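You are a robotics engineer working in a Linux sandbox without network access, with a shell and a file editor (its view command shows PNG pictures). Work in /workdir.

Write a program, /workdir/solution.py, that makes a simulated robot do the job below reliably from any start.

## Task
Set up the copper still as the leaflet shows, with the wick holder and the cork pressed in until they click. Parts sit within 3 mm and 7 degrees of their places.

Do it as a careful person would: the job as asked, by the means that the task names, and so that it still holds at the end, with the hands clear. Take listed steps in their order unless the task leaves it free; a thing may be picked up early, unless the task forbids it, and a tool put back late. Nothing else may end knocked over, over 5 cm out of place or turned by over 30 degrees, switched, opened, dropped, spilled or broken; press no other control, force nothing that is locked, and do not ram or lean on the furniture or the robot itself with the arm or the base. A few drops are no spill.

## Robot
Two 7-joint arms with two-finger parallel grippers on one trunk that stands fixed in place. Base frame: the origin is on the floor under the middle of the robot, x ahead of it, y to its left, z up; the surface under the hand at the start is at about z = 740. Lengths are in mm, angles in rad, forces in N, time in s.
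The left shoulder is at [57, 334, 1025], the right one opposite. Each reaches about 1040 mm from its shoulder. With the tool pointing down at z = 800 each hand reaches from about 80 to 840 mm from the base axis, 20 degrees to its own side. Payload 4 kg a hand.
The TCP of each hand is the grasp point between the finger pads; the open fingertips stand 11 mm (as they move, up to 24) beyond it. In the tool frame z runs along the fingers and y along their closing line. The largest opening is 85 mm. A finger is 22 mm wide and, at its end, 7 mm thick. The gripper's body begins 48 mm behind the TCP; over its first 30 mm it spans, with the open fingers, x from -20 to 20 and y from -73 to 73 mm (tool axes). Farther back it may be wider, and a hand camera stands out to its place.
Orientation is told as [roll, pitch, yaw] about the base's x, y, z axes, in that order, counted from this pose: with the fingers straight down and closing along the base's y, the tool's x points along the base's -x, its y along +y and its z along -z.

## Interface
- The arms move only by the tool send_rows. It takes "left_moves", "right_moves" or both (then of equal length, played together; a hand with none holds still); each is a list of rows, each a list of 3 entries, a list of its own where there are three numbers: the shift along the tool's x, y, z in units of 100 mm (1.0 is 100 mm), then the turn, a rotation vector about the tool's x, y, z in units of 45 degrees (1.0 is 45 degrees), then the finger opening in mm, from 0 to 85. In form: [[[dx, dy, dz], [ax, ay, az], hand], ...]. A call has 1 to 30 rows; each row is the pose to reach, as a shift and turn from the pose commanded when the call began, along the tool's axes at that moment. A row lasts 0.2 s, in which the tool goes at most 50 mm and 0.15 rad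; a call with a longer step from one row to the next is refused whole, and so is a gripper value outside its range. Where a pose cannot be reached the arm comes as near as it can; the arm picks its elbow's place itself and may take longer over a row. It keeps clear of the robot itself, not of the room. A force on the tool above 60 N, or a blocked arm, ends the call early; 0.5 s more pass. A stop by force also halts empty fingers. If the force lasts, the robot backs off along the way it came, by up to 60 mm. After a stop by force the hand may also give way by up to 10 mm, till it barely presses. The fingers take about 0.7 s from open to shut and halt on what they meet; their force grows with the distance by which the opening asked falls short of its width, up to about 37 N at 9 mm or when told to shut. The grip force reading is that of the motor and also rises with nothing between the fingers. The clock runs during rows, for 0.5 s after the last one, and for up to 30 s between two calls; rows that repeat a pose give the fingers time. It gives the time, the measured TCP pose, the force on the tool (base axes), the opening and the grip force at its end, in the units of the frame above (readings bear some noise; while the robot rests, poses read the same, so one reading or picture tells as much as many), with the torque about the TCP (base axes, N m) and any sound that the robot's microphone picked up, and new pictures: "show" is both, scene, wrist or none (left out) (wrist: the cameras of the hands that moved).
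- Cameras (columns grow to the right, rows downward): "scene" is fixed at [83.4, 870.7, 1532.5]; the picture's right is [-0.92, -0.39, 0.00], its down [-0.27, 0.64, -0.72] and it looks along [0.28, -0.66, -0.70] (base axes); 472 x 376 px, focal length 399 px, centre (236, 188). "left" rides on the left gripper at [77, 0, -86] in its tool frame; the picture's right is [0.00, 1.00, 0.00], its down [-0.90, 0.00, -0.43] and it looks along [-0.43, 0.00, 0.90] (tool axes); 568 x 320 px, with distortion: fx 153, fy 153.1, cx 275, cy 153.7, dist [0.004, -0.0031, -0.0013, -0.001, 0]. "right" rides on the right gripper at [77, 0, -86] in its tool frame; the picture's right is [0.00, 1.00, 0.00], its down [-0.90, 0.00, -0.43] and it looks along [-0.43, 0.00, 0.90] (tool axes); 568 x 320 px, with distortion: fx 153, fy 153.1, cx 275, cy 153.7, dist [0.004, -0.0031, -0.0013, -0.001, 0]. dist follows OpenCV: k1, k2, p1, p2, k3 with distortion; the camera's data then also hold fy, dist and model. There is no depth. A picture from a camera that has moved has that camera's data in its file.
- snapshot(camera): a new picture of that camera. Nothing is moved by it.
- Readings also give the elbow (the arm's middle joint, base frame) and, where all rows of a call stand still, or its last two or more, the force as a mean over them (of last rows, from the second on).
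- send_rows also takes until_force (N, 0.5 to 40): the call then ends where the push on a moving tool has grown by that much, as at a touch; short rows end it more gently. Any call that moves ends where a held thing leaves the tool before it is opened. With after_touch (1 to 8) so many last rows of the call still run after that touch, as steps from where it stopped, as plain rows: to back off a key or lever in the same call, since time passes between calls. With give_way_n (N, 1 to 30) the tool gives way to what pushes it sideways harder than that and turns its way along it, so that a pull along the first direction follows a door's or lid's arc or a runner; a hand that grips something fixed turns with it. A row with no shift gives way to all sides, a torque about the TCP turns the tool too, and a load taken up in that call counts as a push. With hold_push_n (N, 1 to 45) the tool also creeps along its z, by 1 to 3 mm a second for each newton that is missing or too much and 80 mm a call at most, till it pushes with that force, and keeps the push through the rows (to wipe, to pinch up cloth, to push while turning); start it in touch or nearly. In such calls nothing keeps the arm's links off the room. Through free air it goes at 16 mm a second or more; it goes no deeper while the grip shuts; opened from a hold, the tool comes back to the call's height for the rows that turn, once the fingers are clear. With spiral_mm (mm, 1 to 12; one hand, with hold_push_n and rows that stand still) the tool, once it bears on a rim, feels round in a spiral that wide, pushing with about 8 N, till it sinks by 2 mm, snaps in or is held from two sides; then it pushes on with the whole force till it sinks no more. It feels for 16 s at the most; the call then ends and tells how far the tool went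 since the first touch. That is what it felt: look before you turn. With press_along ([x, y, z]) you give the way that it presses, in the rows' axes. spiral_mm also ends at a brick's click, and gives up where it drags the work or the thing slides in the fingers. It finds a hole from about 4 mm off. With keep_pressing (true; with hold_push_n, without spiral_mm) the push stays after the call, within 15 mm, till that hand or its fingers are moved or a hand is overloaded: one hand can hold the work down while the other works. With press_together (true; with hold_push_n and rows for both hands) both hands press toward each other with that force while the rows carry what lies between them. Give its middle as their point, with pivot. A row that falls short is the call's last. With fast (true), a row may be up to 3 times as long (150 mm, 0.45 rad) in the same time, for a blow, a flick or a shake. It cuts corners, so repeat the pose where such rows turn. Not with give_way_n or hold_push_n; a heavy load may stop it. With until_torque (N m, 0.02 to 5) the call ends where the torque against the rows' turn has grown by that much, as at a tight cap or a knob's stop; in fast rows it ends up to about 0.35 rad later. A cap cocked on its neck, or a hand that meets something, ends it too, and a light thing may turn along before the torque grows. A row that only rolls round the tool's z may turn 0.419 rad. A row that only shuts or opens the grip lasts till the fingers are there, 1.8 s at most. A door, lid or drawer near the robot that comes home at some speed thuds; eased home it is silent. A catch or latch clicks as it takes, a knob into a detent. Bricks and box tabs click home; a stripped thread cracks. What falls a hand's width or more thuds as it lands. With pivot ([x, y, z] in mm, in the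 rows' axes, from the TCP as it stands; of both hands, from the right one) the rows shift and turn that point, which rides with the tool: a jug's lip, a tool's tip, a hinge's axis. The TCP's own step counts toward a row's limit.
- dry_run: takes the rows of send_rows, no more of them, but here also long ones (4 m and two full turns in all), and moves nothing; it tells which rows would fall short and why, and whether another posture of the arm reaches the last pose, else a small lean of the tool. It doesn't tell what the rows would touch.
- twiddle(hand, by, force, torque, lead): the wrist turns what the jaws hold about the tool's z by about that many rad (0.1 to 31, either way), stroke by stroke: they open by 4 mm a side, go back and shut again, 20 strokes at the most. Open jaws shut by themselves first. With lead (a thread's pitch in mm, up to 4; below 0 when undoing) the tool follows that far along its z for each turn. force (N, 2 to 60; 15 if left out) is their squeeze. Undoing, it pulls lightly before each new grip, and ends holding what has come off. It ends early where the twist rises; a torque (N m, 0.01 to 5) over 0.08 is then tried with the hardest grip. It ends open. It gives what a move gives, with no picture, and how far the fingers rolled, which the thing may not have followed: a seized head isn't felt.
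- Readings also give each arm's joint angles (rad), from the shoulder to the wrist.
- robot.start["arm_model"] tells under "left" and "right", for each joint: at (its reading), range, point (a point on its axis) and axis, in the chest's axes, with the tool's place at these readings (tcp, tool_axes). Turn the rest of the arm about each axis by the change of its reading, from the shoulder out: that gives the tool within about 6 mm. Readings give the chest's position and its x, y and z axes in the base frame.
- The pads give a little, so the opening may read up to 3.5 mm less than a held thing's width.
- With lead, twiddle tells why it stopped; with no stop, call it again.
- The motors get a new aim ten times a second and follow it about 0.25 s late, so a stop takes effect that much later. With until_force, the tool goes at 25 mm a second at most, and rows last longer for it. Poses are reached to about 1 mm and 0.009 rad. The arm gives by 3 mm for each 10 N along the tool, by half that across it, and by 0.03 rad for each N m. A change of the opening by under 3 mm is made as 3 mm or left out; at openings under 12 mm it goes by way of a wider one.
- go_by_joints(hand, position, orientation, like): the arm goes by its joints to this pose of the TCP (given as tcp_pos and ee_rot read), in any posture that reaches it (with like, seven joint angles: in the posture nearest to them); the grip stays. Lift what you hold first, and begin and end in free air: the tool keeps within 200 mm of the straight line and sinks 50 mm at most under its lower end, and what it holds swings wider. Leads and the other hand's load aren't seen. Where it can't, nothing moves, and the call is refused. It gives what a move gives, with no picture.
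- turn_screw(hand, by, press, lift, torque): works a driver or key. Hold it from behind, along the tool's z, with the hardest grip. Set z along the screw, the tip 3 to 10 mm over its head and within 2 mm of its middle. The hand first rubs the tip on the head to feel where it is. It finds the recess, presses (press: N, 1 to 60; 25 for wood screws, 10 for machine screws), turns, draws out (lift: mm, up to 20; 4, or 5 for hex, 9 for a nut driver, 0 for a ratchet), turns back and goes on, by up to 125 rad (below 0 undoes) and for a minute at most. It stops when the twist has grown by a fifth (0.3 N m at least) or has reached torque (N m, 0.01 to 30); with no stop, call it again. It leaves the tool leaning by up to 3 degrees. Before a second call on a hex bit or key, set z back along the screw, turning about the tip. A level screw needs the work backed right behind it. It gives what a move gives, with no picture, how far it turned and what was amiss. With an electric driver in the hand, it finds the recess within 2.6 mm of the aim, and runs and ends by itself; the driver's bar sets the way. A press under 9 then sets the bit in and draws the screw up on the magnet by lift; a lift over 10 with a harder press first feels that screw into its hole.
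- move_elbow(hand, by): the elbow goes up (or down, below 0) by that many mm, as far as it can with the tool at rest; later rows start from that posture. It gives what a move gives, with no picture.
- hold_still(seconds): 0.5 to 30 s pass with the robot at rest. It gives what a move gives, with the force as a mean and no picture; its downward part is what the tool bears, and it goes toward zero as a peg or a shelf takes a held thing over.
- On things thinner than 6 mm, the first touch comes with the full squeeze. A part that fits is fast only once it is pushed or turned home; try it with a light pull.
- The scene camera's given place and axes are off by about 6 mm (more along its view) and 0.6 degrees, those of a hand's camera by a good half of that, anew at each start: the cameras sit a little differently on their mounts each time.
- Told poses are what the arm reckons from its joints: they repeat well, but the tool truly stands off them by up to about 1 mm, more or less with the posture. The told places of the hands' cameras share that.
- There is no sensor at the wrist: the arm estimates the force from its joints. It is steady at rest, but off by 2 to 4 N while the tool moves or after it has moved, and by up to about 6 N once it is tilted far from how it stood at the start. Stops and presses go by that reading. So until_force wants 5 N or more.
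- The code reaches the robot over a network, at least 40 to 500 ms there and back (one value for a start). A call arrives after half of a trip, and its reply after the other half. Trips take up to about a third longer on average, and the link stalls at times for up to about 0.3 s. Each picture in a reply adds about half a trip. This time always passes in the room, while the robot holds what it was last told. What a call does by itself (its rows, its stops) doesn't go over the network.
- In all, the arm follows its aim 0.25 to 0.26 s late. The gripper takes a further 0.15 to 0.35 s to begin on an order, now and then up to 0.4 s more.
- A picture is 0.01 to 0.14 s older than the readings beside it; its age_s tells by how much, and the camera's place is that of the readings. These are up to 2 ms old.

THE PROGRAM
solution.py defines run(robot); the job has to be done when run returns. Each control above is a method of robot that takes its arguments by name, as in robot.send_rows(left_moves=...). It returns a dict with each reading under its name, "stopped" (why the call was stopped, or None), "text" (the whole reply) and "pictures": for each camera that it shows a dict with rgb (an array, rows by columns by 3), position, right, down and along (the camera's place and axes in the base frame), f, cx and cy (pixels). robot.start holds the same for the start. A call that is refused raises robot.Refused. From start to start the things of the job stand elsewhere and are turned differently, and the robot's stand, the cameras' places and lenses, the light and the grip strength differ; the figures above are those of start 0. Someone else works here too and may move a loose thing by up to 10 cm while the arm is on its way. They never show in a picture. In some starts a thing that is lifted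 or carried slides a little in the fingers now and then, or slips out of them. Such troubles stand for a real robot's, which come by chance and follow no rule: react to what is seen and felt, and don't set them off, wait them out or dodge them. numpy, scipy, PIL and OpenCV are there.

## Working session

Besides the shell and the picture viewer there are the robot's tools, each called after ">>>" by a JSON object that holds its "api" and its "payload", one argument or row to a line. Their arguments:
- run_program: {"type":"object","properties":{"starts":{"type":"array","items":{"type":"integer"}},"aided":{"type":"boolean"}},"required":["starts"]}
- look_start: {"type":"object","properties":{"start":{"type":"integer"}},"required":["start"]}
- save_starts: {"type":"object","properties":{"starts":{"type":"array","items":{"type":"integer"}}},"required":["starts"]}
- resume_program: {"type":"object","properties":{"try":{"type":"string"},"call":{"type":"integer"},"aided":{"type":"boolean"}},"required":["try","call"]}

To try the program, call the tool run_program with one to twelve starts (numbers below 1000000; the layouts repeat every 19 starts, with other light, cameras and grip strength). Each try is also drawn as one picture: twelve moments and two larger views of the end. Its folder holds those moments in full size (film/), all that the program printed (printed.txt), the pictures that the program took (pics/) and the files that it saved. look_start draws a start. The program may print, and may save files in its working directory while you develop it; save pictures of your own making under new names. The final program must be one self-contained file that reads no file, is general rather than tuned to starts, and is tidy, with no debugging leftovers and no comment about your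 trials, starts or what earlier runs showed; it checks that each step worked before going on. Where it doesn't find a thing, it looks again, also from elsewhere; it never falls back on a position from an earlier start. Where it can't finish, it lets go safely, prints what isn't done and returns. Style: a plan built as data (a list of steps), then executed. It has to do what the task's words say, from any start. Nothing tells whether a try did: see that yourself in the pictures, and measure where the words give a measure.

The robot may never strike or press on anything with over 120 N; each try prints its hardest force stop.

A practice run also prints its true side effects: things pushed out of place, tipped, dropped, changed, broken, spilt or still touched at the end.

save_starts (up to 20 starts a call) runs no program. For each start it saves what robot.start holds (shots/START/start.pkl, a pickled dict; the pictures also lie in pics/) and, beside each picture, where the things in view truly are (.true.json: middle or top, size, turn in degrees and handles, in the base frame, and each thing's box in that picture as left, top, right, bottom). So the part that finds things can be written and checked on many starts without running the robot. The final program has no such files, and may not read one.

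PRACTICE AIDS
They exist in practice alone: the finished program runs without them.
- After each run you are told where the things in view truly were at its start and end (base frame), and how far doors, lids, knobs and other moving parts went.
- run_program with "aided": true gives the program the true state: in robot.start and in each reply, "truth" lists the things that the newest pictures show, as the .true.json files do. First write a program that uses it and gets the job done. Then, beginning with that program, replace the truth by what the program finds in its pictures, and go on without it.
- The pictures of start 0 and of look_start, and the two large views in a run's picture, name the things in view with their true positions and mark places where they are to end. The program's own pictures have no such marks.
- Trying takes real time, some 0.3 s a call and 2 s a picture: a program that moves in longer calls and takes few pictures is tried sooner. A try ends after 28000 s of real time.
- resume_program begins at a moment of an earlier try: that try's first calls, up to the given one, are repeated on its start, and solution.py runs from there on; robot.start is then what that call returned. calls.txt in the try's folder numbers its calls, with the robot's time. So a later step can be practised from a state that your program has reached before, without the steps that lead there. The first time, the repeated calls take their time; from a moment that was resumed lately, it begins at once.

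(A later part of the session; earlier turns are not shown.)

```bash
cd /workdir && cat src/60_hand.py
```

```text
# ---------------------------------------------------------------- arms

WRIST = np.array([0.0, 0.0, -310.0])      # where the wrist's axes meet, in the tool's frame
ROOMY = 10.0                              # the clearance that is kept on the way
LEEWAY = 0.2                              # the angle that is kept from the joints' ends


class Chain:
    """An arm's joints, to foresee its postures."""

    def __init__(self, model, chest):
        self.rest, self.limits = np.array(model["at"]), np.array(model["range"])
        self.points, self.axes = np.array(model["point"]) + chest, unit(model["axis"])
        self.tool = pose(np.array(model["tcp"]) + chest, np.array(model["tool_axes"]).T)
        self.shoulder = np.r_[self.points[0, :2], self.points[1, 2]]
        self.upper, self.lower = np.linalg.norm(self.points[[3, 5]] - self.points[[1, 3]], axis=1)

    def forward(self, joints):
        """The tool's pose, and a point on each joint's axis with that axis."""
        rotation, shift, points, axes = np.eye(3), np.zeros(3), [], []
        for point, axis, angle in zip(self.points, self.axes, joints - self.rest):
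            points.append(rotation @ point + shift)
            axes.append(rotation @ axis)
            rotation = rotation @ turn(axis * angle)
            shift = points[-1] - rotation @ point
        return pose(shift, rotation) @ self.tool, np.array(points), np.array(axes)

    def spine(self, joints):
        return self.forward(joints)[1][[1, 3, 5, 6]]

    def in_reach(self, goal):
        return 265 < np.linalg.norm(carry(goal, WRIST) - self.shoulder) < self.upper + self.lower - 16

    def step(self, joints, goal, free=1.0):
        """The least change of the free joints that brings the tool to a goal close by, or None."""
        for _ in range(10):
            tool, points, axes = self.forward(joints)
            miss = np.r_[(goal[:3, 3] - tool[:3, 3]) / 300, cv2.Rodrigues(goal[:3, :3] @ tool[:3, :3].T)[0][:, 0]]
            if np.linalg.norm(miss) < 3e-3:
                return joints
            rates = np.vstack([np.cross(axes, tool[:3, 3] - points).T / 300, axes.T]) * free
            change = rates.T @ np.linalg.solve(rates @ rates.T + 1e-4 * np.eye(6), miss)
            joints = joints + change / max(1, 2 * np.abs(change).max())
        return None

    def posture(self, goal):
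        """The joints that bring the tool to the goal with the elbow straight up, or None."""
        if not self.in_reach(goal):
            return None
        out = carry(goal, WRIST) - self.shoulder
        a, b, c = self.upper, self.lower, np.linalg.norm(out)
        pitch = np.arccos(out[2] / c) - np.arccos((a * a + c * c - b * b) / (2 * a * c))
        bend = np.arccos((c * c - a * a - b * b) / (2 * a * b))
        joints = np.array([np.arctan2(out[1], out[0]) * self.axes[0, 2], pitch, 0, bend, 0, 0, 0])
        tool, _, axes = self.forward(joints)
        joints[4] = angle_about(axes[4], np.cross(axes[5], tool[:3, 2]), goal[:3, 2])
        joints[5] = np.arccos(np.clip(tool[:3, 2] @ goal[:3, 2], -1, 1))
        tool, _, axes = self.forward(joints)
        joints[6] = angle_about(axes[6], tool[:3, 0], goal[:3, 0])
        joints = self.step(joints, goal, np.arange(7) != 2)
        return None if joints is None else wrap(joints)

    def arc(self, postures, goal, pace):
        """The tool's poses, row by row, on an even way of the joints through these postures."""
        tools = [self.forward(joints)[0] for a, b in zip(postures, postures[1:])
                 for joints in np.linspace(a, b, int(np.abs(b - a).max() / 0.1) + 2)[1:]]
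        tools = [self.forward(postures[0])[0], *tools[:-1], goal]
        return [p for a, b in zip(tools, tools[1:]) for p in between(a, b, pace - 6, 0.12)]

    def leeway(self, joints):
        """The least angle that is left to any joint's end.  A stretched elbow, a wrist that is stretched or bent
        backward and an upper arm that stands upright and twisted count as such, as they may swing round."""
        if joints is None:
            return -1.0
        return min((joints - self.limits[:, 0]).min(), (self.limits[:, 1] - joints).min(),
                   joints[3] - 0.15, joints[5] - 0.1, 2.1 - abs(joints[4]), 0.7 + 2 * abs(joints[1]) - abs(joints[2]))


def between(start, goal, pace, swing=0.14, least=1):
    """Evenly spaced poses after the start up to the goal, at most a pace and a swing apart."""
    shift, spin = goal[:3, 3] - start[:3, 3], turn_vector(goal[:3, :3] @ start[:3, :3].T)
    count = int(np.ceil(max(np.linalg.norm(shift) / pace, np.linalg.norm(spin) / swing, least)))
    return [pose(start[:3, 3] + shift * s, turn(spin * s) @ start[:3, :3])
            for s in np.arange(1, count + 1) / count]


def sweep(start, goal, corners_on_way, yaw, pace):
    """Poses from the start over some points to the goal, resting a row at each of them.  The tool turns
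    on the legs that are not upright, going round the vertical by the given yaw."""
    points = np.array([start[:3, 3], *corners_on_way, goal[:3, 3]])
    legs = np.diff(points, axis=0)
    level = np.linalg.norm(legs[:, :2], axis=1) + 1e-3 * (np.arange(len(legs)) == len(legs) // 2)
    marks = np.r_[0, np.cumsum(level) / level.sum()]
    lean = turn_vector(turn(-UP * yaw) @ goal[:3, :3] @ start[:3, :3].T)
    poses = []
    for point, leg, before, after in zip(points, legs, marks, marks[1:]):
        count = np.ceil(max(np.linalg.norm(leg) / pace, (after - before) * np.linalg.norm(UP * yaw + lean) / 0.125))
        for s in np.arange(1, count + 1) / max(count, 1):
            share = before + s * (after - before)
            poses.append(pose(point + s * leg, turn(UP * yaw * share) @ turn(lean * share) @ start[:3, :3]))
        poses += poses[-1:] * int(count > 0)
    return poses[:-1] or [goal]


class Link:
    """The robot, the newest of its readings, and how many clicks it has heard."""

    def __init__(self, robot):
        self.robot, self.readings, self.clicks = robot, robot.start, 0

    def call(self, control, **arguments):
        try:
            reply = getattr(self.robot, control)(**arguments)
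        except self.robot.Refused as reason:
            raise Refusal(f"{control} was refused: {reason}") from reason
        if "left_tcp_pos" in reply:
            self.readings = reply
        self.clicks += any(sound in str(reply.get("heard")) for sound in ("snap", "click"))
        return reply


class Hand:
    """One arm with its gripper and camera.  It moves only while the other one is parked or stands by."""

    def __init__(self, link, name):
        self.link, self.name, self.mount = link, name, Mount()
        self.side = 1 if name == "left" else -1
        self.chain = Chain(link.readings["arm_model"][name], np.array(link.readings["chest position"]))
        self.aim, self.opening = self.pose, 85.0
        self.room = self.other = None
        self.load = self.hold = None      # the thing in the fingers, and its pose in the tool's frame
        self.home = pose((345, 55 + 345 * self.side, 1070), tool_axes(self.side * np.pi / 2))
        self.aloft = self.chain.posture(self.home) * (1, 0, 0, 0, 0, 0, 1) + (0, 0, 0, 1.35, 0, 0.45, 0)
        spine = np.vstack([self.chain.spine(self.aloft), self.chain.forward(self.aloft)[0][:3, 3]])
        self.parked = Obstacle(np.vstack([np.linspace(a, b, 12) for a, b in zip(spine, spine[1:])]), 75)
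        self.foot = Obstacle(self.chain.shoulder + np.outer(np.arange(-300, 30, 30), UP), 60)
        self.is_parked = self.adrift = False
        self.failures = 0      # at the present step

    def reading(self, what):
        return np.array(self.link.readings[f"{self.name}_{what}"], float)

    @property
    def pose(self):
        return pose(self.reading("tcp_pos"),
                    Rotation.from_euler("xyz", self.reading("ee_rot")).as_matrix() @ tool_axes(0))

    @property
    def gap(self):
        return float(self.reading("finger_gap"))

    # -- what is in the way

    def boxes(self):
        """Boxes round the hand: with its load, which may slide a little, or else at the opening
        that it has and the one that it is to have."""
        boxes = [finger_boxes(self.gap), HAND_BOXES]
        if self.load:
            points = self.load.shape.points
            for slab in np.array_split(carry(self.hold, points[np.argsort(points[:, 2])]), 3):
                boxes.append([[slab.min(0) - (7, 0, 0), slab.max(0) + (7, 0, 9)]])
        elif abs(self.opening - self.gap) > 3:
            boxes.append(finger_boxes(self.opening))
        return np.vstack(boxes)

    def clearance(self, tool, boxes, floor=None):
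        obstacles = [*self.room.bodies(), self.other.parked, self.other.foot, self.foot]
        return self.room.clearance(tool, boxes, obstacles, floor or self.room.floor)

    def has_room(self, tool, opening):
        """Whether the hand itself can be at a pose and open there."""
        boxes = np.vstack([finger_boxes(self.gap), finger_boxes(opening), HAND_BOXES])
        return self.clearance(tool, boxes, TABLE - 1) > -1 and self.ease(self.chain.posture(tool)) > LEEWAY / 2

    def ease(self, joints, margin=5.0):
        """The leeway of a posture; below 0 if the arm comes within the margin of something in it."""
        leeway, obstacles = self.chain.leeway(joints), [*self.room.bodies(), self.other.parked]
        if leeway > 0 and self.room.arm_clearance(self.chain.spine(joints), obstacles) < margin:
            return -1.0
        return leeway

    def passable(self, poses, margin):
        """Whether the hand can go through these poses from where it is.  Straight above the way's ends
        it keeps the margin, or the room that it has at them; from there on more and more."""
        boxes, joints = self.boxes(), self.reading("joint angles")
        if not all(map(self.chain.in_reach, poses[2:])):
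            return False
        ends = [(end, min(margin, self.clearance(end, boxes) - 1)) for end in (self.aim, poses[-1])]
        for p in (p for a, b in zip([self.aim, *poses], poses) for p in between(a, b, 2 * ROOMY)):
            needs = [least + np.linalg.norm((p - end)[:2, 3]) / 8 + 15 * np.linalg.norm((p - end)[:3, :3])
                     for end, least in ends]
            if self.clearance(p, boxes) < min(ROOMY, *needs):
                return False
        least = min(LEEWAY / 2, self.ease(joints) - 0.02)
        for p in poses:
            joints = self.chain.step(joints, p)
            if joints is None or self.ease(joints) < least:
                return False
        return True

    def route(self, goal, patience=0):
        """Rows that lead to the goal, as low and as short as there is room for, or None."""
        there = self.chain.posture(goal)
        if there is None:
            return None
        here, start = self.reading("joint angles"), self.aim
        swing = (there - here) @ (1, 0, -1, 0, 0, 0, 1) * self.chain.axes[0, 2]      # roughly the turn about the vertical
        yaw = swing + wrap(heading_of(goal) - heading_of(start) - swing)
        a, b = start[:3, 3], goal[:3, 3]
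        top = max(a[2], b[2])
        ways = [[]] + [[(*a[:2], top + up), (*b[:2], top + up)] for up in (0, 35, 70, 120, 180)]
        chance, pace = np.random.default_rng(0), 36 if self.load else 46
        detours, postures = [], [there]
        for _ in range(patience):
            bearing, out = self.side * chance.uniform(-1.1, 0.5), chance.uniform(300, 580)
            hub = (*(self.chain.shoulder[:2] + out * np.array([np.cos(bearing), np.sin(bearing)])),
                   chance.uniform(860, 1130))
            detours.append([a + UP * chance.choice([0, 30, 70]), hub, b + UP * chance.choice([0, 30, 70])])
            postures.append((here + there) / 2 + chance.normal((0, -0.3, 0, 0, 0, 0, 0), 0.25))
        detours.sort(key=lambda way: np.linalg.norm(np.diff([a, *way, b], axis=0), axis=1).sum())
        for margin in (ROOMY, 2.0):
            for poses in itertools.chain((sweep(start, goal, way, yaw, pace) for way in ways + detours),
                                         (self.chain.arc([here, via, there], goal, pace) for via in postures)):
                if self.passable(poses, margin):
                    return poses
        return None

    # -- moving

    def send(self, poses, **options):
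        """One call of rows.  Returns the reply; "done" in it tells that no stop or limit cut it short."""
        steps = [inverse(self.aim) @ p for p in poses]
        rows = [[(s[:3, 3] / 100).tolist(), (turn_vector(s[:3, :3]) / (np.pi / 4)).tolist(), float(self.opening)]
                for s in steps]
        reply = self.link.call("send_rows", **{f"{self.name}_moves": rows}, **options)
        reply["done"] = not reply["stopped"] and "out of reach" not in reply["text"]
        if reply["done"]:
            self.aim = poses[-1]
        elif "until_force" in options:
            way = unit((poses[-1] - self.aim)[:3, 3])
            self.aim = shifted(self.aim, way * (way @ (self.pose - self.aim)[:3, 3]))
        else:
            self.aim = self.pose
        self.adrift |= not reply["done"]
        self.mind_load(reply)
        return reply

    def mind_load(self, reply):
        thing = self.load
        if thing:
            thing.put(self.pose @ self.hold)
            if "left the tool" in (reply["stopped"] or "") or self.gap < 2.5:
                self.load = None
                self.room.lose(thing)
                raise Trouble(f"the {thing.name} slipped out of the fingers")

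    def follow(self, poses):
        """Through these poses, with more rows where a joint would have to hurry and the elbow might stray."""
        joints, rows = self.reading("joint angles"), []
        for before, after in zip([self.aim, *poses], poses):
            then = self.chain.step(joints, after)
            then = joints if then is None else then
            rows += between(before, after, 49, 0.149, np.clip(np.abs(then - joints).max() / 0.17, 1, 4))
            joints = then
        for row in range(0, len(rows), 23):
            reply = self.send(rows[row:row + 23])
            if not reply["done"]:
                raise Trouble(f"the {self.name} arm was stopped: {reply['stopped'] or 'out of reach'}")

    def feel_to(self, goal, pace, force):
        """Straight toward a pose till the push grows by that force; returns how far above it the tool is."""
        poses = between(self.aim, goal, pace)
        for row in range(0, len(poses), 30):
            if not self.send(poses[row:row + 30], until_force=force)["done"]:
                break
        return self.pose[2, 3] - goal[2, 3]

    def clear_above(self, tool, least=0.0):
        """The lowest pose straight above a tool's from which the hand can travel, or else the roomiest in reach."""
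        boxes, tried = self.boxes(), []
        for above in (shifted(tool, UP * up) for up in np.arange(least, 200, 5)):
            if tried and (tried[-1][0] > ROOMY + 2 or self.chain.leeway(self.chain.posture(above)) < LEEWAY / 2):
                break
            tried.append((self.clearance(above, boxes), above))
        return max(tried, key=first)[1]

    def rise(self):
        """Up into free air."""
        goal = self.clear_above(self.aim, 10 + max(0.0, (self.pose - self.aim)[2, 3]))
        self.follow(list(filter(self.chain.in_reach, between(self.aim, goal, 14))))
        if self.adrift:      # after a stop or a push, where the arm is told to be is only roughly known
            self.by_joints(self.aim, self.reading("joint angles"))

    def by_joints(self, goal, like):
        turned_by = Rotation.from_matrix(goal[:3, :3] @ tool_axes(0)).as_euler("xyz")
        reply = self.link.call("go_by_joints", hand=self.name, position=goal[:3, 3].tolist(),
                               orientation=turned_by.tolist(), like=like.tolist())
        self.aim, self.adrift = self.pose if reply["stopped"] else goal, False
        self.mind_load(reply)

    def settle_elbow(self, goal):
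        """To the goal, with the elbow straight up."""
        self.by_joints(goal, self.chain.posture(goal))

    def bear_down(self, force, depth):
        """Presses down, step by step, till the push reaches a force (half of it after a click) or the tool has
        sunk by a depth; then eases off.  The arm yields outward under a push, so it is aimed inward by as much."""
        tool, points, axes = self.chain.forward(self.reading("joint angles"))
        rates = np.cross(axes, tool[:3, 3] - points)
        give = 0.36 * (rates.T @ rates[:, 2]) / (rates[:, 2] @ rates[:, 2]) * (1, 1, 0)      # mm for each N
        start, bottom, clicks, push = self.aim, self.pose[2, 3] - depth, self.link.clicks, 0.0
        for down in np.arange(2, depth + 1.3 * force, 2):
            done = self.send([shifted(start, -UP * down - give * (push + 3))])["done"]
            push = max(self.reading("force")[2], 0)
            note("bear", down, (self.pose - start)[:3, 3], self.reading("force"), self.link.readings.get("heard") or "")  # DEV
            if not done or self.pose[2, 3] < bottom or push > force / (1 + (self.link.clicks > clicks)):
                break
        self.send(between(self.aim, shifted(start, UP * ((self.aim - start)[2, 3] + 0.6 * push) - 3 * give), 4))
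        note("eased", (self.pose - start)[:3, 3], self.reading("force"))  # DEV
        self.adrift = True

    def push(self, poses=None, **options):
        """Presses down lightly, where it stands or while it goes through some poses."""
        reply = self.send(poses or [self.aim] * 10, hold_push_n=8,
                          press_along=(-UP @ self.aim[:3, :3]).tolist(), **options)
        self.aim, self.adrift = self.pose, True
        return reply

    def wiggle(self):
        """Presses lightly while it goes round a small circle and twists to and fro."""
        angles = np.linspace(0, 2 * WHOLE, 25)[1:]
        swell = np.minimum(np.minimum(angles, angles[-1] - angles) / 2, 1)
        motions = [np.array([1.3 * np.cos(a), 1.3 * np.sin(a), 0, 0, 0, 0.02 * np.sin(1.5 * a)]) for a in angles]
        return self.push([moved(self.aim, size * motion, self.load.middle) for motion, size in zip(motions, swell)])

    def mind_elbow(self, twist=0.5):
        """Brings the elbow up again if it has swung to the side by a twist of the upper arm."""
        if abs(self.reading("joint angles")[2]) > twist:
            if self.clearance(self.aim, self.boxes()) > 2 * ROOMY and self.chain.posture(self.aim) is not None:
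                with contextlib.suppress(Refusal):
                    return self.settle_elbow(self.aim)
            self.mind_load(self.link.call("move_elbow", hand=self.name, by=300))

    def go_home(self):
        if np.linalg.norm((self.home - self.aim)[:3, 3]) > 1:
            self.mind_elbow()
            self.follow(self.route(self.home, 100) or between(self.aim, self.home, 20))

    def travel(self, goal):
        """To any pose in free air; where there is no way from here, by way of the home pose."""
        for prepare in (self.take_turn, partial(self.mind_elbow, 0.05), self.go_home, partial(self.mind_elbow, 0.05)):
            prepare()
            poses = self.route(goal, 60)
            if poses:
                self.follow(poses)
                return self.mind_elbow()
        raise Trouble(f"the {self.name} arm finds no free way")

    def park(self):
        """Lifts the arm high above the table, out of the other one's way, unless it stands by."""
        if not self.is_parked and self.name not in self.room.things:
            self.go_home()
            self.by_joints(self.chain.forward(self.aloft)[0], self.aloft)
            self.is_parked = True

    def stand_by(self):
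        """Stays as it is till its next turn, as a thing in the room."""
        spine = carry(inverse(self.pose), self.chain.spine(self.reading("joint angles")))
        pieces = [Block(*box, IRON) for box in np.vstack([finger_boxes(self.gap), HAND_BOXES])]
        pieces += [rod(start, end, 55, IRON) for start, end in zip(spine[1:], spine[2:])]
        self.room.add(Thing(self.name, Shape(*pieces), self.pose))

    def give_way(self):
        """Lets go of what the other hand has taken hold of, and leaves."""
        self.other.stand_by()
        self.take_turn()
        self.load = None
        self.grip(self.gap + 20)
        self.follow(between(self.aim, self.aim @ pose((0, 0, -80)), 10))
        self.park()
        self.other.take_turn()

    def take_turn(self):
        self.other.park()
        self.room.things.pop(self.name, None)
        if self.is_parked:
            self.settle_elbow(self.home)
            self.is_parked = False
        self.mind_elbow()

    def grip(self, opening):
        self.opening = opening
        return self.send([self.aim])

    # -- looking

    def look(self):
        reply = self.link.call("snapshot", camera=self.name)
        return Shot(reply["pictures"][self.name], self.pose, self.gap, self.mount, bool(self.load))

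    def look_at(self, target, distance, slant=0.0, facing=None):
        """A picture of a point from about that distance, along a line about that far off the vertical,
        if it can be had.  facing: the yaw that the line should have."""
        self.take_turn()
        options = []
        for yaw, far, off, steep in itertools.product(
                np.arange(12) * np.pi / 6 + (facing or 0), (1, 1.25, 1.6, 2.1),
                (-0.15, -0.45, 0.1), {slant, -slant, 0.3, -0.3, 0.6, -0.6, 0.9}):
            axes = tool_axes(yaw, steep + off)
            line = turn(UP * yaw) @ (np.sin(steep), 0, -np.cos(steep))
            tool = pose(target - far * distance * line - axes @ CAMERA_AT, axes)
            cost = (2.5 * np.log(far) + 3.5 * abs(abs(steep) - slant) + 0.5 * abs(off + 0.1) + 0.3 * abs(steep + off)
                    + np.linalg.norm(tool[:3, 3] - self.aim[:3, 3]) / 600
                    + (0.12 * (3 - np.trace(axes.T @ self.aim[:3, :3])) if facing is None
                       else 1.2 * abs(wrap(yaw + np.pi * (steep < 0) - facing))))
            if self.chain.in_reach(tool):
                options.append((cost, tool))
        boxes, tries = self.boxes(), 0
        for _, tool in sorted(options, key=lambda option: option[0]):
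            if self.clearance(tool, boxes) > ROOMY + 2 and self.ease(self.chain.posture(tool)) > LEEWAY + 0.1:
                poses, tries = self.route(tool, 10), tries + 1
                if poses:
                    self.follow(poses)
                    self.mind_elbow()
                    return self.look()
                if tries > 12:
                    break
        raise Trouble(f"the {self.name} camera can't get a view")
```

```bash
cd /workdir && cat src/85_build.py
```

```text
# ---------------------------------------------------------------- handling the parts

PROUD = 3.0      # how far a part that has not clicked yet stands above its seat, roughly


def mouth_of(thing):
    """The piece of a thing that takes the next part, and the middle of its top in the thing's frame."""
    piece = PIPE_HEAD if thing.shape is PIPE else thing.shape
    return piece, np.r_[piece.lathes[0].origin[:2], piece.points[:, 2].max()]


class Builder(Crew):
    """Carries out the steps of the plan."""

    def __init__(self, robot):
        super().__init__(robot)
        self.plan = None      # the newest transfer
        self.relayed = set()      # the parts that have been set down on their way
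        self.shaken = []      # the fitted parts that another one has got stuck on

    def nominal(self, name):
        return self.room.things["board"].pose @ pose(next(step.seat for step in PLAN if step.part == name))

    # -- looking closely

    def sight(self, thing, shape, shots, turns, span):
        """Corrects a thing's pose by pictures of it or of a piece of it; tells whether it shows there."""
        place, support = fit_widely(shape, thing.pose, shots, self.others(thing), turns, span)
        note("sight", thing.name, round(support, 2), place[:3, 3] - thing.pose[:3, 3], round(np.degrees(turn_vector(place[:3, :3] @ thing.pose[:3, :3].T)[2]), 1), show=[(thing.name, place)], shots=len(shots))  # DEV
        if support > 0.3:
            thing.put(place)
        return support > 0.3

    def sight_board(self, hand, shot):
        board = self.room.things["board"]
        place, support = max((fit(BOARD, board.pose, [shot], (slack, slack, 2, 0, 0, slack / 300), self.others(board), spreads)
                              for slack, spreads in ((3, NARROW), (8, (9, *WIDE)))),
                             key=itemgetter(1))
        note("sight", "board", round(support, 2), place[:3, 3] - board.pose[:3, 3], round(np.degrees(wrap(yaw_of(place) - yaw_of(board.pose))), 1), show=[("board", place)])  # DEV
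        if support < 0.3:
            self.find_board(hand)
            raise Trouble("the board has been moved")
        self.move_board(place)

    def mind_neighbours(self, shot):
        self.take_stock([shot])
        if self.room.missing:
            raise Trouble(f"the {' and the '.join(self.room.missing)} got out of place")

    def locate(self, hand, thing, facing):
        """Looks at a loose thing and its neighbours from close above, and corrects its pose."""
        top = np.r_[thing.middle[:2], thing.body.high[2]]
        shots = [hand.look_at(top, 110 + thing.shape.reach / 2, slant, facing) for slant in (0.0, 0.55)]
        if not self.sight(thing, thing.shape, shots, KINDS[thing.name].period_at(thing.pose) > 0, 6):
            self.lose(thing)
        self.mind_neighbours(shots[0])

    def measure(self, hand, step, facing):
        """The pose in which a part fits the things that are to take it, as this hand's camera sees them."""
        if "board" in step.onto:
            shot = hand.look_at(carry(self.room.things["board"].pose, (*step.seat[:2], 25)), 140, 0.0, facing)
            self.sight_board(hand, shot)
            self.mind_neighbours(shot)
            return self.nominal(step.part)
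        should, are = [], []
        for parent in (self.room.things[name] for name in step.onto):
            piece, mouth = mouth_of(parent)
            shot = hand.look_at(carry(parent.pose, mouth), 140, 0.0, facing)
            self.sight_board(hand, shot)
            self.mind_neighbours(shot)
            if not self.sight(parent, piece, [shot], False, 3):
                self.inspect(hand, parent)
            should.append(carry(self.nominal(parent.name), mouth) * (1, 1, 0))
            are.append(carry(parent.pose, mouth) * (1, 1, 0))
            note("parent", parent.name, (are[-1] - should[-1])[:2])  # DEV
        centre, off = np.mean(should, 0), np.mean(are, 0) - np.mean(should, 0)
        yaw = np.cross(should - centre, np.subtract(are, should))[:, 2].sum() / (np.square(should - centre).sum() + 1)
        return moved(self.nominal(step.part), np.r_[off, UP * yaw], centre)

    def inspect(self, hand, thing, proud=0.0):
        """Makes sure that a thing sits where it was fitted, or stands proud of there by so much,
        if need be from more sides; corrects its pose."""
        hand.take_turn()
        shots, turns = [hand.look()], KINDS[thing.name].period > 0
        for slant, yaw, enough in ((0.0, 0.0, 0.5), (0.6, 1.5, 0.48), (0.6, -1.5, 0.42)):
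            top = np.r_[thing.middle[:2], thing.body.high[2]]
            shots.append(hand.look_at(top, 125, slant, heading_of(shots[0].tool) + yaw))
            if not slant:
                self.sight_board(hand, shots[-1])
            for slack, spreads in ((2, NARROW), (4, WIDE)):
                place, support = fit(thing.shape, shifted(thing.pose, UP * proud), shots,
                                     (slack, slack, 2, 0.04, 0.04, slack / 40 * turns), self.others(thing), spreads)
                off = carry(place, thing.shape.middle) - thing.middle
                note("inspect", round(support, 2), "moved", off, "off", place[:3, 3] - self.nominal(thing.name)[:3, 3], "tilt", round(np.degrees(tilt_of(place)), 1), show=[(thing.name, place)], shots=len(shots))  # DEV
                if support > enough and np.hypot(*off[:2]) < 3.5 and abs(off[2] - proud) < 5 and tilt_of(place) < 0.09:
                    thing.put(pose(thing.pose[:3, 3] + off * (1, 1, 0), yaw=yaw_of(place)))
                    return
        self.fitted.remove(thing.name)
        thing.put(place)
        if support < enough:
            self.lose(thing)
        raise Trouble(f"the {thing.name} does not sit in its place")

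    # -- taking

    def hold_out(self, thing, plan):
        """One hand takes a part and holds it upright high above the table, where the other one has a good look at it."""
        hand = plan.hand
        self.pick(thing, plan)
        hand.travel(plan.end.place @ inverse(hand.hold))
        hand.stand_by()
        shots = [hand.other.look_at(thing.middle, 150, slant, hand.side * yaw) for slant, yaw in ((0.7, 0.4), (0.7, 1.6), (0, 1))]
        starts = [thing.pose, hand.pose @ inverse(plan.hold.tool)]
        starts += [start @ pose((x, 0, z)) for start in starts for x in (-7, 7) for z in (-7, 7)]
        place, support = max((fit(thing.shape, start, shots, (4, 4, 4, 0.15, 0.15, 0.15), self.others(thing), WIDE)
                              for start in starts), key=itemgetter(1))
        note("held out", round(support, 2), (inverse(thing.pose) @ place)[:3, 3], np.degrees(turn_vector((inverse(thing.pose) @ place)[:3, :3])), show=[(thing.name, place)], shots=3)  # DEV
        if support < 0.3:
            raise Trouble(f"the {thing.name} does not show in the {hand.name} hand")
        thing.put(place)

    def outline_way(self, thing, step):
        """The next transfer that brings a thing toward its seat, and whether it gets there with it.  A part that
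        has fallen over is stood up first if it can stand; one that can't be turned so far is turned part way,
        and the pipe, which lies too flat for that, goes from hand to hand."""
        kind, tilt, here = KINDS[thing.name], tilt_of(thing.pose), Site(self.room, thing, thing.pose)
        if kind.stands and tilt > 0.1:
            there, direct = None, plan_tipping(self.hands, thing, here, np.arange(0, 0.7 * kind.brink, 0.3), 12)
        else:
            there = Site(self.room, thing, shifted(self.nominal(step.part), UP * step.drop), step.depth + 28)
            direct = plan_transfer(self.hands, here, there, 12)
        offer = not direct and thing.shape is PIPE and 0.1 < tilt < 2.4 and plan_handover(self.hands, thing, here, there, 24)
        if offer:
            self.hold_out(thing, offer)
            way = direct = plan_transfer([offer.hand.other], Site(self.room, thing, thing.pose), there, 20)
        else:
            awkward = not direct or direct.start.cost > 2 and thing.name not in self.relayed
            way = (awkward and plan_relay(self.hands, thing, here, there, direct.cost + 1 if direct else 22) or direct
                   or plan_tipping(self.hands, thing, here, np.arange(0.6, tilt - 0.4, 0.3), 18))
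        if not way:
            raise Trouble(f"there is no way to take the {thing.name}")
        return way, bool(there) and way is direct

    def choose(self, thing, step):
        """The same, but planned on close views of both its ends."""
        rough, final = self.outline_way(thing, step)
        hand, end = rough.hand, rough.end.place
        if final:
            end = shifted(self.measure(hand, step, heading_of(end @ rough.hold.tool)), UP * step.drop)
        self.locate(hand, thing, heading_of(rough.start.place @ rough.hold.tool))
        plan = plan_transfer([hand], Site(self.room, thing, thing.pose),
                             Site(self.room, thing, end, step.depth + 28 if final else 50), 20)
        if not plan:
            raise Trouble(f"the {thing.name} lies otherwise than it seemed")
        note("plan", "" if final else f"relay{np.degrees(tilt_of(end)):.0f}", plan.hand.name, np.array([plan.hold.cost, plan.start.cost, plan.end.cost]), "tilts", np.degrees([np.pi - tilt_of(b.place @ plan.hold.tool) for b in (plan.start, plan.end)]).round(), "w", plan.hold.width, plan.start.opening, plan.end.opening)  # DEV
        return plan, final

    def pick(self, thing, plan):
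        hand, hold, place = plan.hand, plan.hold, plan.start.place
        tool, hand.opening = place @ hold.tool, plan.start.opening
        hand.travel(hand.clear_above(tool, 20))
        seen, support = fit(thing.shape, place, [hand.look()], 3 * ON_TABLE, self.others(thing))
        note("hover", round(support, 2), (seen[:3, 3] - place[:3, 3]) @ tool[:3, :3], show=[(thing.name, seen)])  # DEV
        if support < 0.2 or np.linalg.norm(seen[:3, 3] - place[:3, 3]) > 4:
            self.lose(thing)
            raise Trouble(f"the {thing.name} has been moved")
        if hand.feel_to(tool, 5, 9) > 2.5:
            hand.rise()
            self.lose(thing)
            raise Trouble(f"the fingers met something on their way to the {thing.name}")
        e0 = (hand.pose[:3, 3] - tool[:3, 3]) @ tool[:3, :3]  # DEV
        hand.grip(0)
        note("grip", e0, (hand.pose[:3, 3] - tool[:3, 3]) @ tool[:3, :3], "gap", round(hand.gap - hold.width, 1), hand.reading("force"))  # DEV
        if not -4.5 < hand.gap - hold.width < 3:
            hand.grip(plan.start.opening)
            hand.rise()
            self.lose(thing)
            raise Trouble(f"the fingers did not get the {thing.name}")
        planned, seen = inverse(hold.tool), inverse(hand.pose) @ shifted(place, (seen - place)[:3, 3] / 2)
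        miss = np.r_[carry(seen, hold.pivot) - carry(planned, hold.pivot), turn_vector(seen[:3, :3] @ planned[:3, :3].T)]
        hand.hold = moved(planned, miss * (1, 0, 1, 0, 1, 0), carry(planned, hold.pivot))      # the pads align the rest
        hand.load = self.room.things.pop(thing.name, thing)
        self.haunts.setdefault(thing.name, [place, self.nominal(thing.name)])
        self.unracked.add(thing.name)
        self.plan = plan
        note("gripped")  # DEV
        if hand.other.load:
            hand.other.give_way()
        hand.rise()
        self.follow_slip(hand, hand.look())

    def follow_slip(self, hand, shot):
        """Corrects how the load sits in the fingers if a picture shows that it has slid; tells whether it has."""
        thing, plan = hand.load, self.plan
        pull = shot.tool[:3, :3] @ -(plan.start.place @ plan.hold.tool)[2, :3]
        place = slip_of(shot, thing.shape, thing.pose, plan.hold.pivot, pull)
        note("hold", "slid" if place is not None else "", "gap", round(hand.gap - plan.hold.width, 1), show=[(thing.name, thing.pose if place is None else place)])  # DEV
        if place is None:
            return False
        swung = not np.allclose(place[:3, :3], thing.pose[:3, :3])
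        thing.put(place)
        hand.hold = inverse(shot.tool) @ place
        if swung:
            raise Trouble(f"the {thing.name} has swung in the fingers")
        return True

    # -- setting down

    def bring_over(self, hand, place, height):
        """Holds the load above a place, by a height at least; returns the tool's pose for that place."""
        thing = hand.load
        for _ in range(3):
            hand.travel(hand.clear_above(place @ inverse(hand.hold), height))
            shot = hand.look()
            if not self.follow_slip(hand, shot):
                break
        seen = seat_in_fingers(shot, thing.shape, thing.pose, self.plan.hold.pivot, KINDS[thing.name].wide)
        note("aside", (carry(seen, self.plan.hold.pivot) - carry(thing.pose, self.plan.hold.pivot)) @ shot.tool[:3, :3], np.degrees(turn_vector(seen[:3, :3] @ thing.pose[:3, :3].T)) @ shot.tool[:3, :3], show=[(thing.name, seen)])  # DEV
        hand.hold = inverse(shot.tool) @ seen
        return place @ inverse(hand.hold)

    def lower(self, hand, tool, depth, enough, bearable, beyond=5):
        """Lowers the load into what takes it by a depth, till it touches down or the tool is beyond its pose.
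        Where that isn't near enough to the pose it is coaxed on, and where it isn't even bearable
        the way in is felt for.  Returns how far above the pose it ends."""
        hand.feel_to(shifted(tool, UP * (depth + 3)), 5, 9)
        left = hand.feel_to(shifted(tool, -UP * beyond), 1.3, 6) - beyond
        note("insert", "err", (hand.pose[:3, 3] - tool[:3, 3])[:2], "left", round(left, 1), hand.reading("force"), hand.reading("torque") * 100, hand.link.readings["stopped"] is not None)  # DEV
        for remedy, above in ((hand.push, enough), (hand.wiggle, enough), (partial(hand.push, spiral_mm=4), bearable)):
            if depth and left > above:
                t0 = hand.link.readings["t"]  # DEV
                remedy()
                left = hand.pose[2, 3] - tool[2, 3]
                note("wiggle" if remedy == hand.wiggle else "push" if remedy == hand.push else "spiral", hand.pose[:3, 3] - tool[:3, 3], hand.reading("force"), round(hand.link.readings["t"] - t0), said(hand.link.readings))  # DEV
        return left

    def let_go(self, hand, berth):
        thing, hand.load = hand.load, None
        thing.put(berth.place)
        self.room.add(thing)
        hand.grip(berth.opening)
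        hand.rise()

    def set_down(self, hand, berth):
        """Leaves the load at a place on the table or in a rack.  The fingers open wide if it may topple."""
        depth = 10 * (carry(berth.place, hand.load.shape.points)[:, 2].min() > TABLE + 5)
        tool = self.bring_over(hand, berth.place, 15)
        self.lower(hand, tool, depth, 2.5, 4)
        self.let_go(hand, replace(berth, opening=85) if tilt_of(berth.place) > 0.1 and hand.has_room(tool, 85) else berth)

    def put_back(self, hand):
        """Leaves the load where it was taken or, if that can't be, on an open spot; as it hangs if it has swung."""
        hand.take_turn()
        thing, start = hand.load, self.plan.start
        swung = np.linalg.norm(turn_vector((self.plan.hold.tool @ hand.hold)[:3, :3])) > 0.25
        lay, spots = carry(start.place, thing.shape.points), free_spots(self.room, thing)
        places = [start.place] if lay[:, 2].min() < TABLE + 25 and not swung else []
        for way, spot, yaw in itertools.product([thing.pose] if swung else [start.place, thing.pose], spots, range(6)):
            place = pose(rotation=turn(UP * yaw) @ way[:3, :3])
            points = carry(place, thing.shape.points)
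            places.append(shifted(place, np.r_[spot - points.mean(0)[:2], TABLE - points[:, 2].min()]))
        for place in places:
            tool = place @ inverse(hand.hold)
            if hand.has_room(tool, start.opening) and hand.route(hand.clear_above(tool, 15), 10):
                note("TROUBLE", "put back", "swung" * bool(swung))  # DEV
                self.set_down(hand, replace(start, place=place))
                return
        raise Trouble(f"there is no place for the {thing.name}")

    # -- fitting

    def insert(self, hand, step, berth):
        """Brings the load into its seat and, if it is one that clicks, tries to press it home at once."""
        thing, tool = hand.load, self.bring_over(hand, berth.place, step.depth + 4)
        if not hand.has_room(shifted(tool, UP * 2 * step.clicks), berth.opening):
            raise Trouble(f"the {step.part} has slid too far in the fingers")
        enough, bearable = (5.0, step.depth - 1.5) if step.clicks else np.minimum((2.5, 7), 0.55 * step.depth)
        left = self.lower(hand, tool, step.depth, enough, bearable, 0 if step.drop else 5)
        if left > bearable:
            self.shaken += step.onto
            raise Trouble(f"the {step.part} does not go in")
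        if step.clicks:
            hand.bear_down(32, left + 4)
        off = (self.nominal(step.part) - berth.place)[:3, 3] * (1, 1, 0)
        off = unit(off) * min(np.linalg.norm(off), 2.5)
        if np.linalg.norm(off) > 0.5:      # so that the play of the joints does not add up
            hand.send([shifted(hand.aim, off)] * 2)
            note("centre", off[:2], hand.reading("force"))  # DEV
        self.fitted.append(thing.name)
        self.let_go(hand, replace(berth, place=shifted(berth.place, off - UP * step.drop)))

    def press(self, hand, thing):
        """Pushes a part home with the fingertips, which shut a little above its shoulder."""
        shoulder, hand.opening = carry(thing.pose, KINDS[thing.name].grips[0].end), 24
        for lean, yaw in itertools.product((0, 0.2, -0.2, 0.4, -0.4), np.array([0, 1, -1, 2, -2, 3, -3, 4, -4, 6]) * np.pi / 6):
            axes, height = tool_axes(heading_of(hand.aim) + yaw + hand.failures, lean), 7.5 + 8 * abs(lean)
            tool = pose(shoulder + UP * height - axes[:, 2] * fingertip(0), axes)
            if hand.ease(hand.chain.posture(shifted(tool, UP * 20))) > LEEWAY + 0.1 and hand.has_room(tool, 24):
                break
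        else:
            raise Trouble(f"the {thing.name} is out of reach")
        hand.travel(hand.clear_above(tool, 15))
        if hand.feel_to(tool, 3, 7) < 2:
            hand.grip(0)
            note("press", round(hand.gap, 1), lean, hand.reading("force"))  # DEV
            hand.bear_down(42, height + 2)
            hand.grip(24)
        hand.rise()

    def fetch(self, step):
        """Brings a part into its seat, or else to where it can be taken better."""
        thing = self.room.things[step.part]
        if tilt_of(thing.pose) > 0.1:
            self.examine(thing)
        if (np.abs(thing.pose - self.nominal(step.part))[:3, 3] < (3, 3, 2)).all() and tilt_of(thing.pose) < 0.09:
            self.fitted.append(thing.name)
            return
        plan, final = self.choose(thing, step)
        self.pick(thing, plan)
        if final:
            self.insert(plan.hand, step, plan.end)
        else:
            self.relayed.add(thing.name)
            self.set_down(plan.hand, plan.end)

    def confirm(self, step, clicks):
        """Makes sure that a part sits in its seat, and presses it home if it should have clicked and has not."""
        hand, thing = self.plan.hand, self.room.things[step.part]
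        if step.clicks and self.link.clicks == clicks:
            self.inspect(hand, thing, PROUD)
            self.press(hand, thing)
            if self.link.clicks == clicks:
                raise Trouble(f"the {step.part} does not click")
        self.inspect(hand, thing)

    def set_right(self):
        """After a mishap: frees the hands, finds what has gone astray, and checks what may have been pulled out."""
        for hand in self.hands:
            if not hand.is_parked and (hand.adrift or hand.clearance(hand.aim, hand.boxes()) < ROOMY):
                hand.rise()
            if hand.load:
                self.put_back(hand)
        self.seek()
        while self.shaken:
            name = self.shaken.pop()
            if name in self.fitted:
                self.inspect(self.plan.hand, self.room.things[name])

    def carry_out(self, step):
        note("STEP", step.part)  # DEV
        trouble, clicks = Trouble(f"the {step.part} does not get to its place"), self.link.clicks
        for hand in self.hands:
            hand.failures = 0
        for _ in range(ATTEMPTS):
            try:
                self.set_right()
                for earlier in PLAN[:PLAN.index(step)]:
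                    if earlier.part not in self.fitted:
                        self.carry_out(earlier)
                if step.part not in self.room.things:
                    self.room.missing[self.rack_of(step.part)], self.room.floor = None, TABLE + TALLEST
                    self.seek()
                if step.part not in self.room.things:
                    trouble = Trouble(f"the {step.part} is not to be found")
                    break
                if step.part not in self.fitted:
                    self.fetch(step)
                if step.part in self.fitted:
                    return self.confirm(step, clicks)
            except Trouble as reason:
                trouble = reason
                for hand in self.hands:
                    hand.failures += not hand.is_parked
                note("TROUBLE", reason)  # DEV
        raise trouble

    def withdraw(self):
        """Puts down what a hand still holds and takes both away from the table."""
        for hand in sorted(self.hands, key=lambda hand: hand.is_parked):
            if self.room and not hand.is_parked:
                for action in (hand.rise, lambda: hand.load and self.put_back(hand), hand.park):
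                    with contextlib.suppress(Trouble):
                        action()


def run(robot):
    builder = Builder(robot)
    try:
        builder.survey()
        for step in PLAN:
            builder.carry_out(step)
        print("The still is set up.")
    except Trouble as reason:
        print(f"Given up, as {reason}. Not fitted:", ", ".join(step.part for step in PLAN if step.part not in builder.fitted))
    finally:
        builder.withdraw()
```

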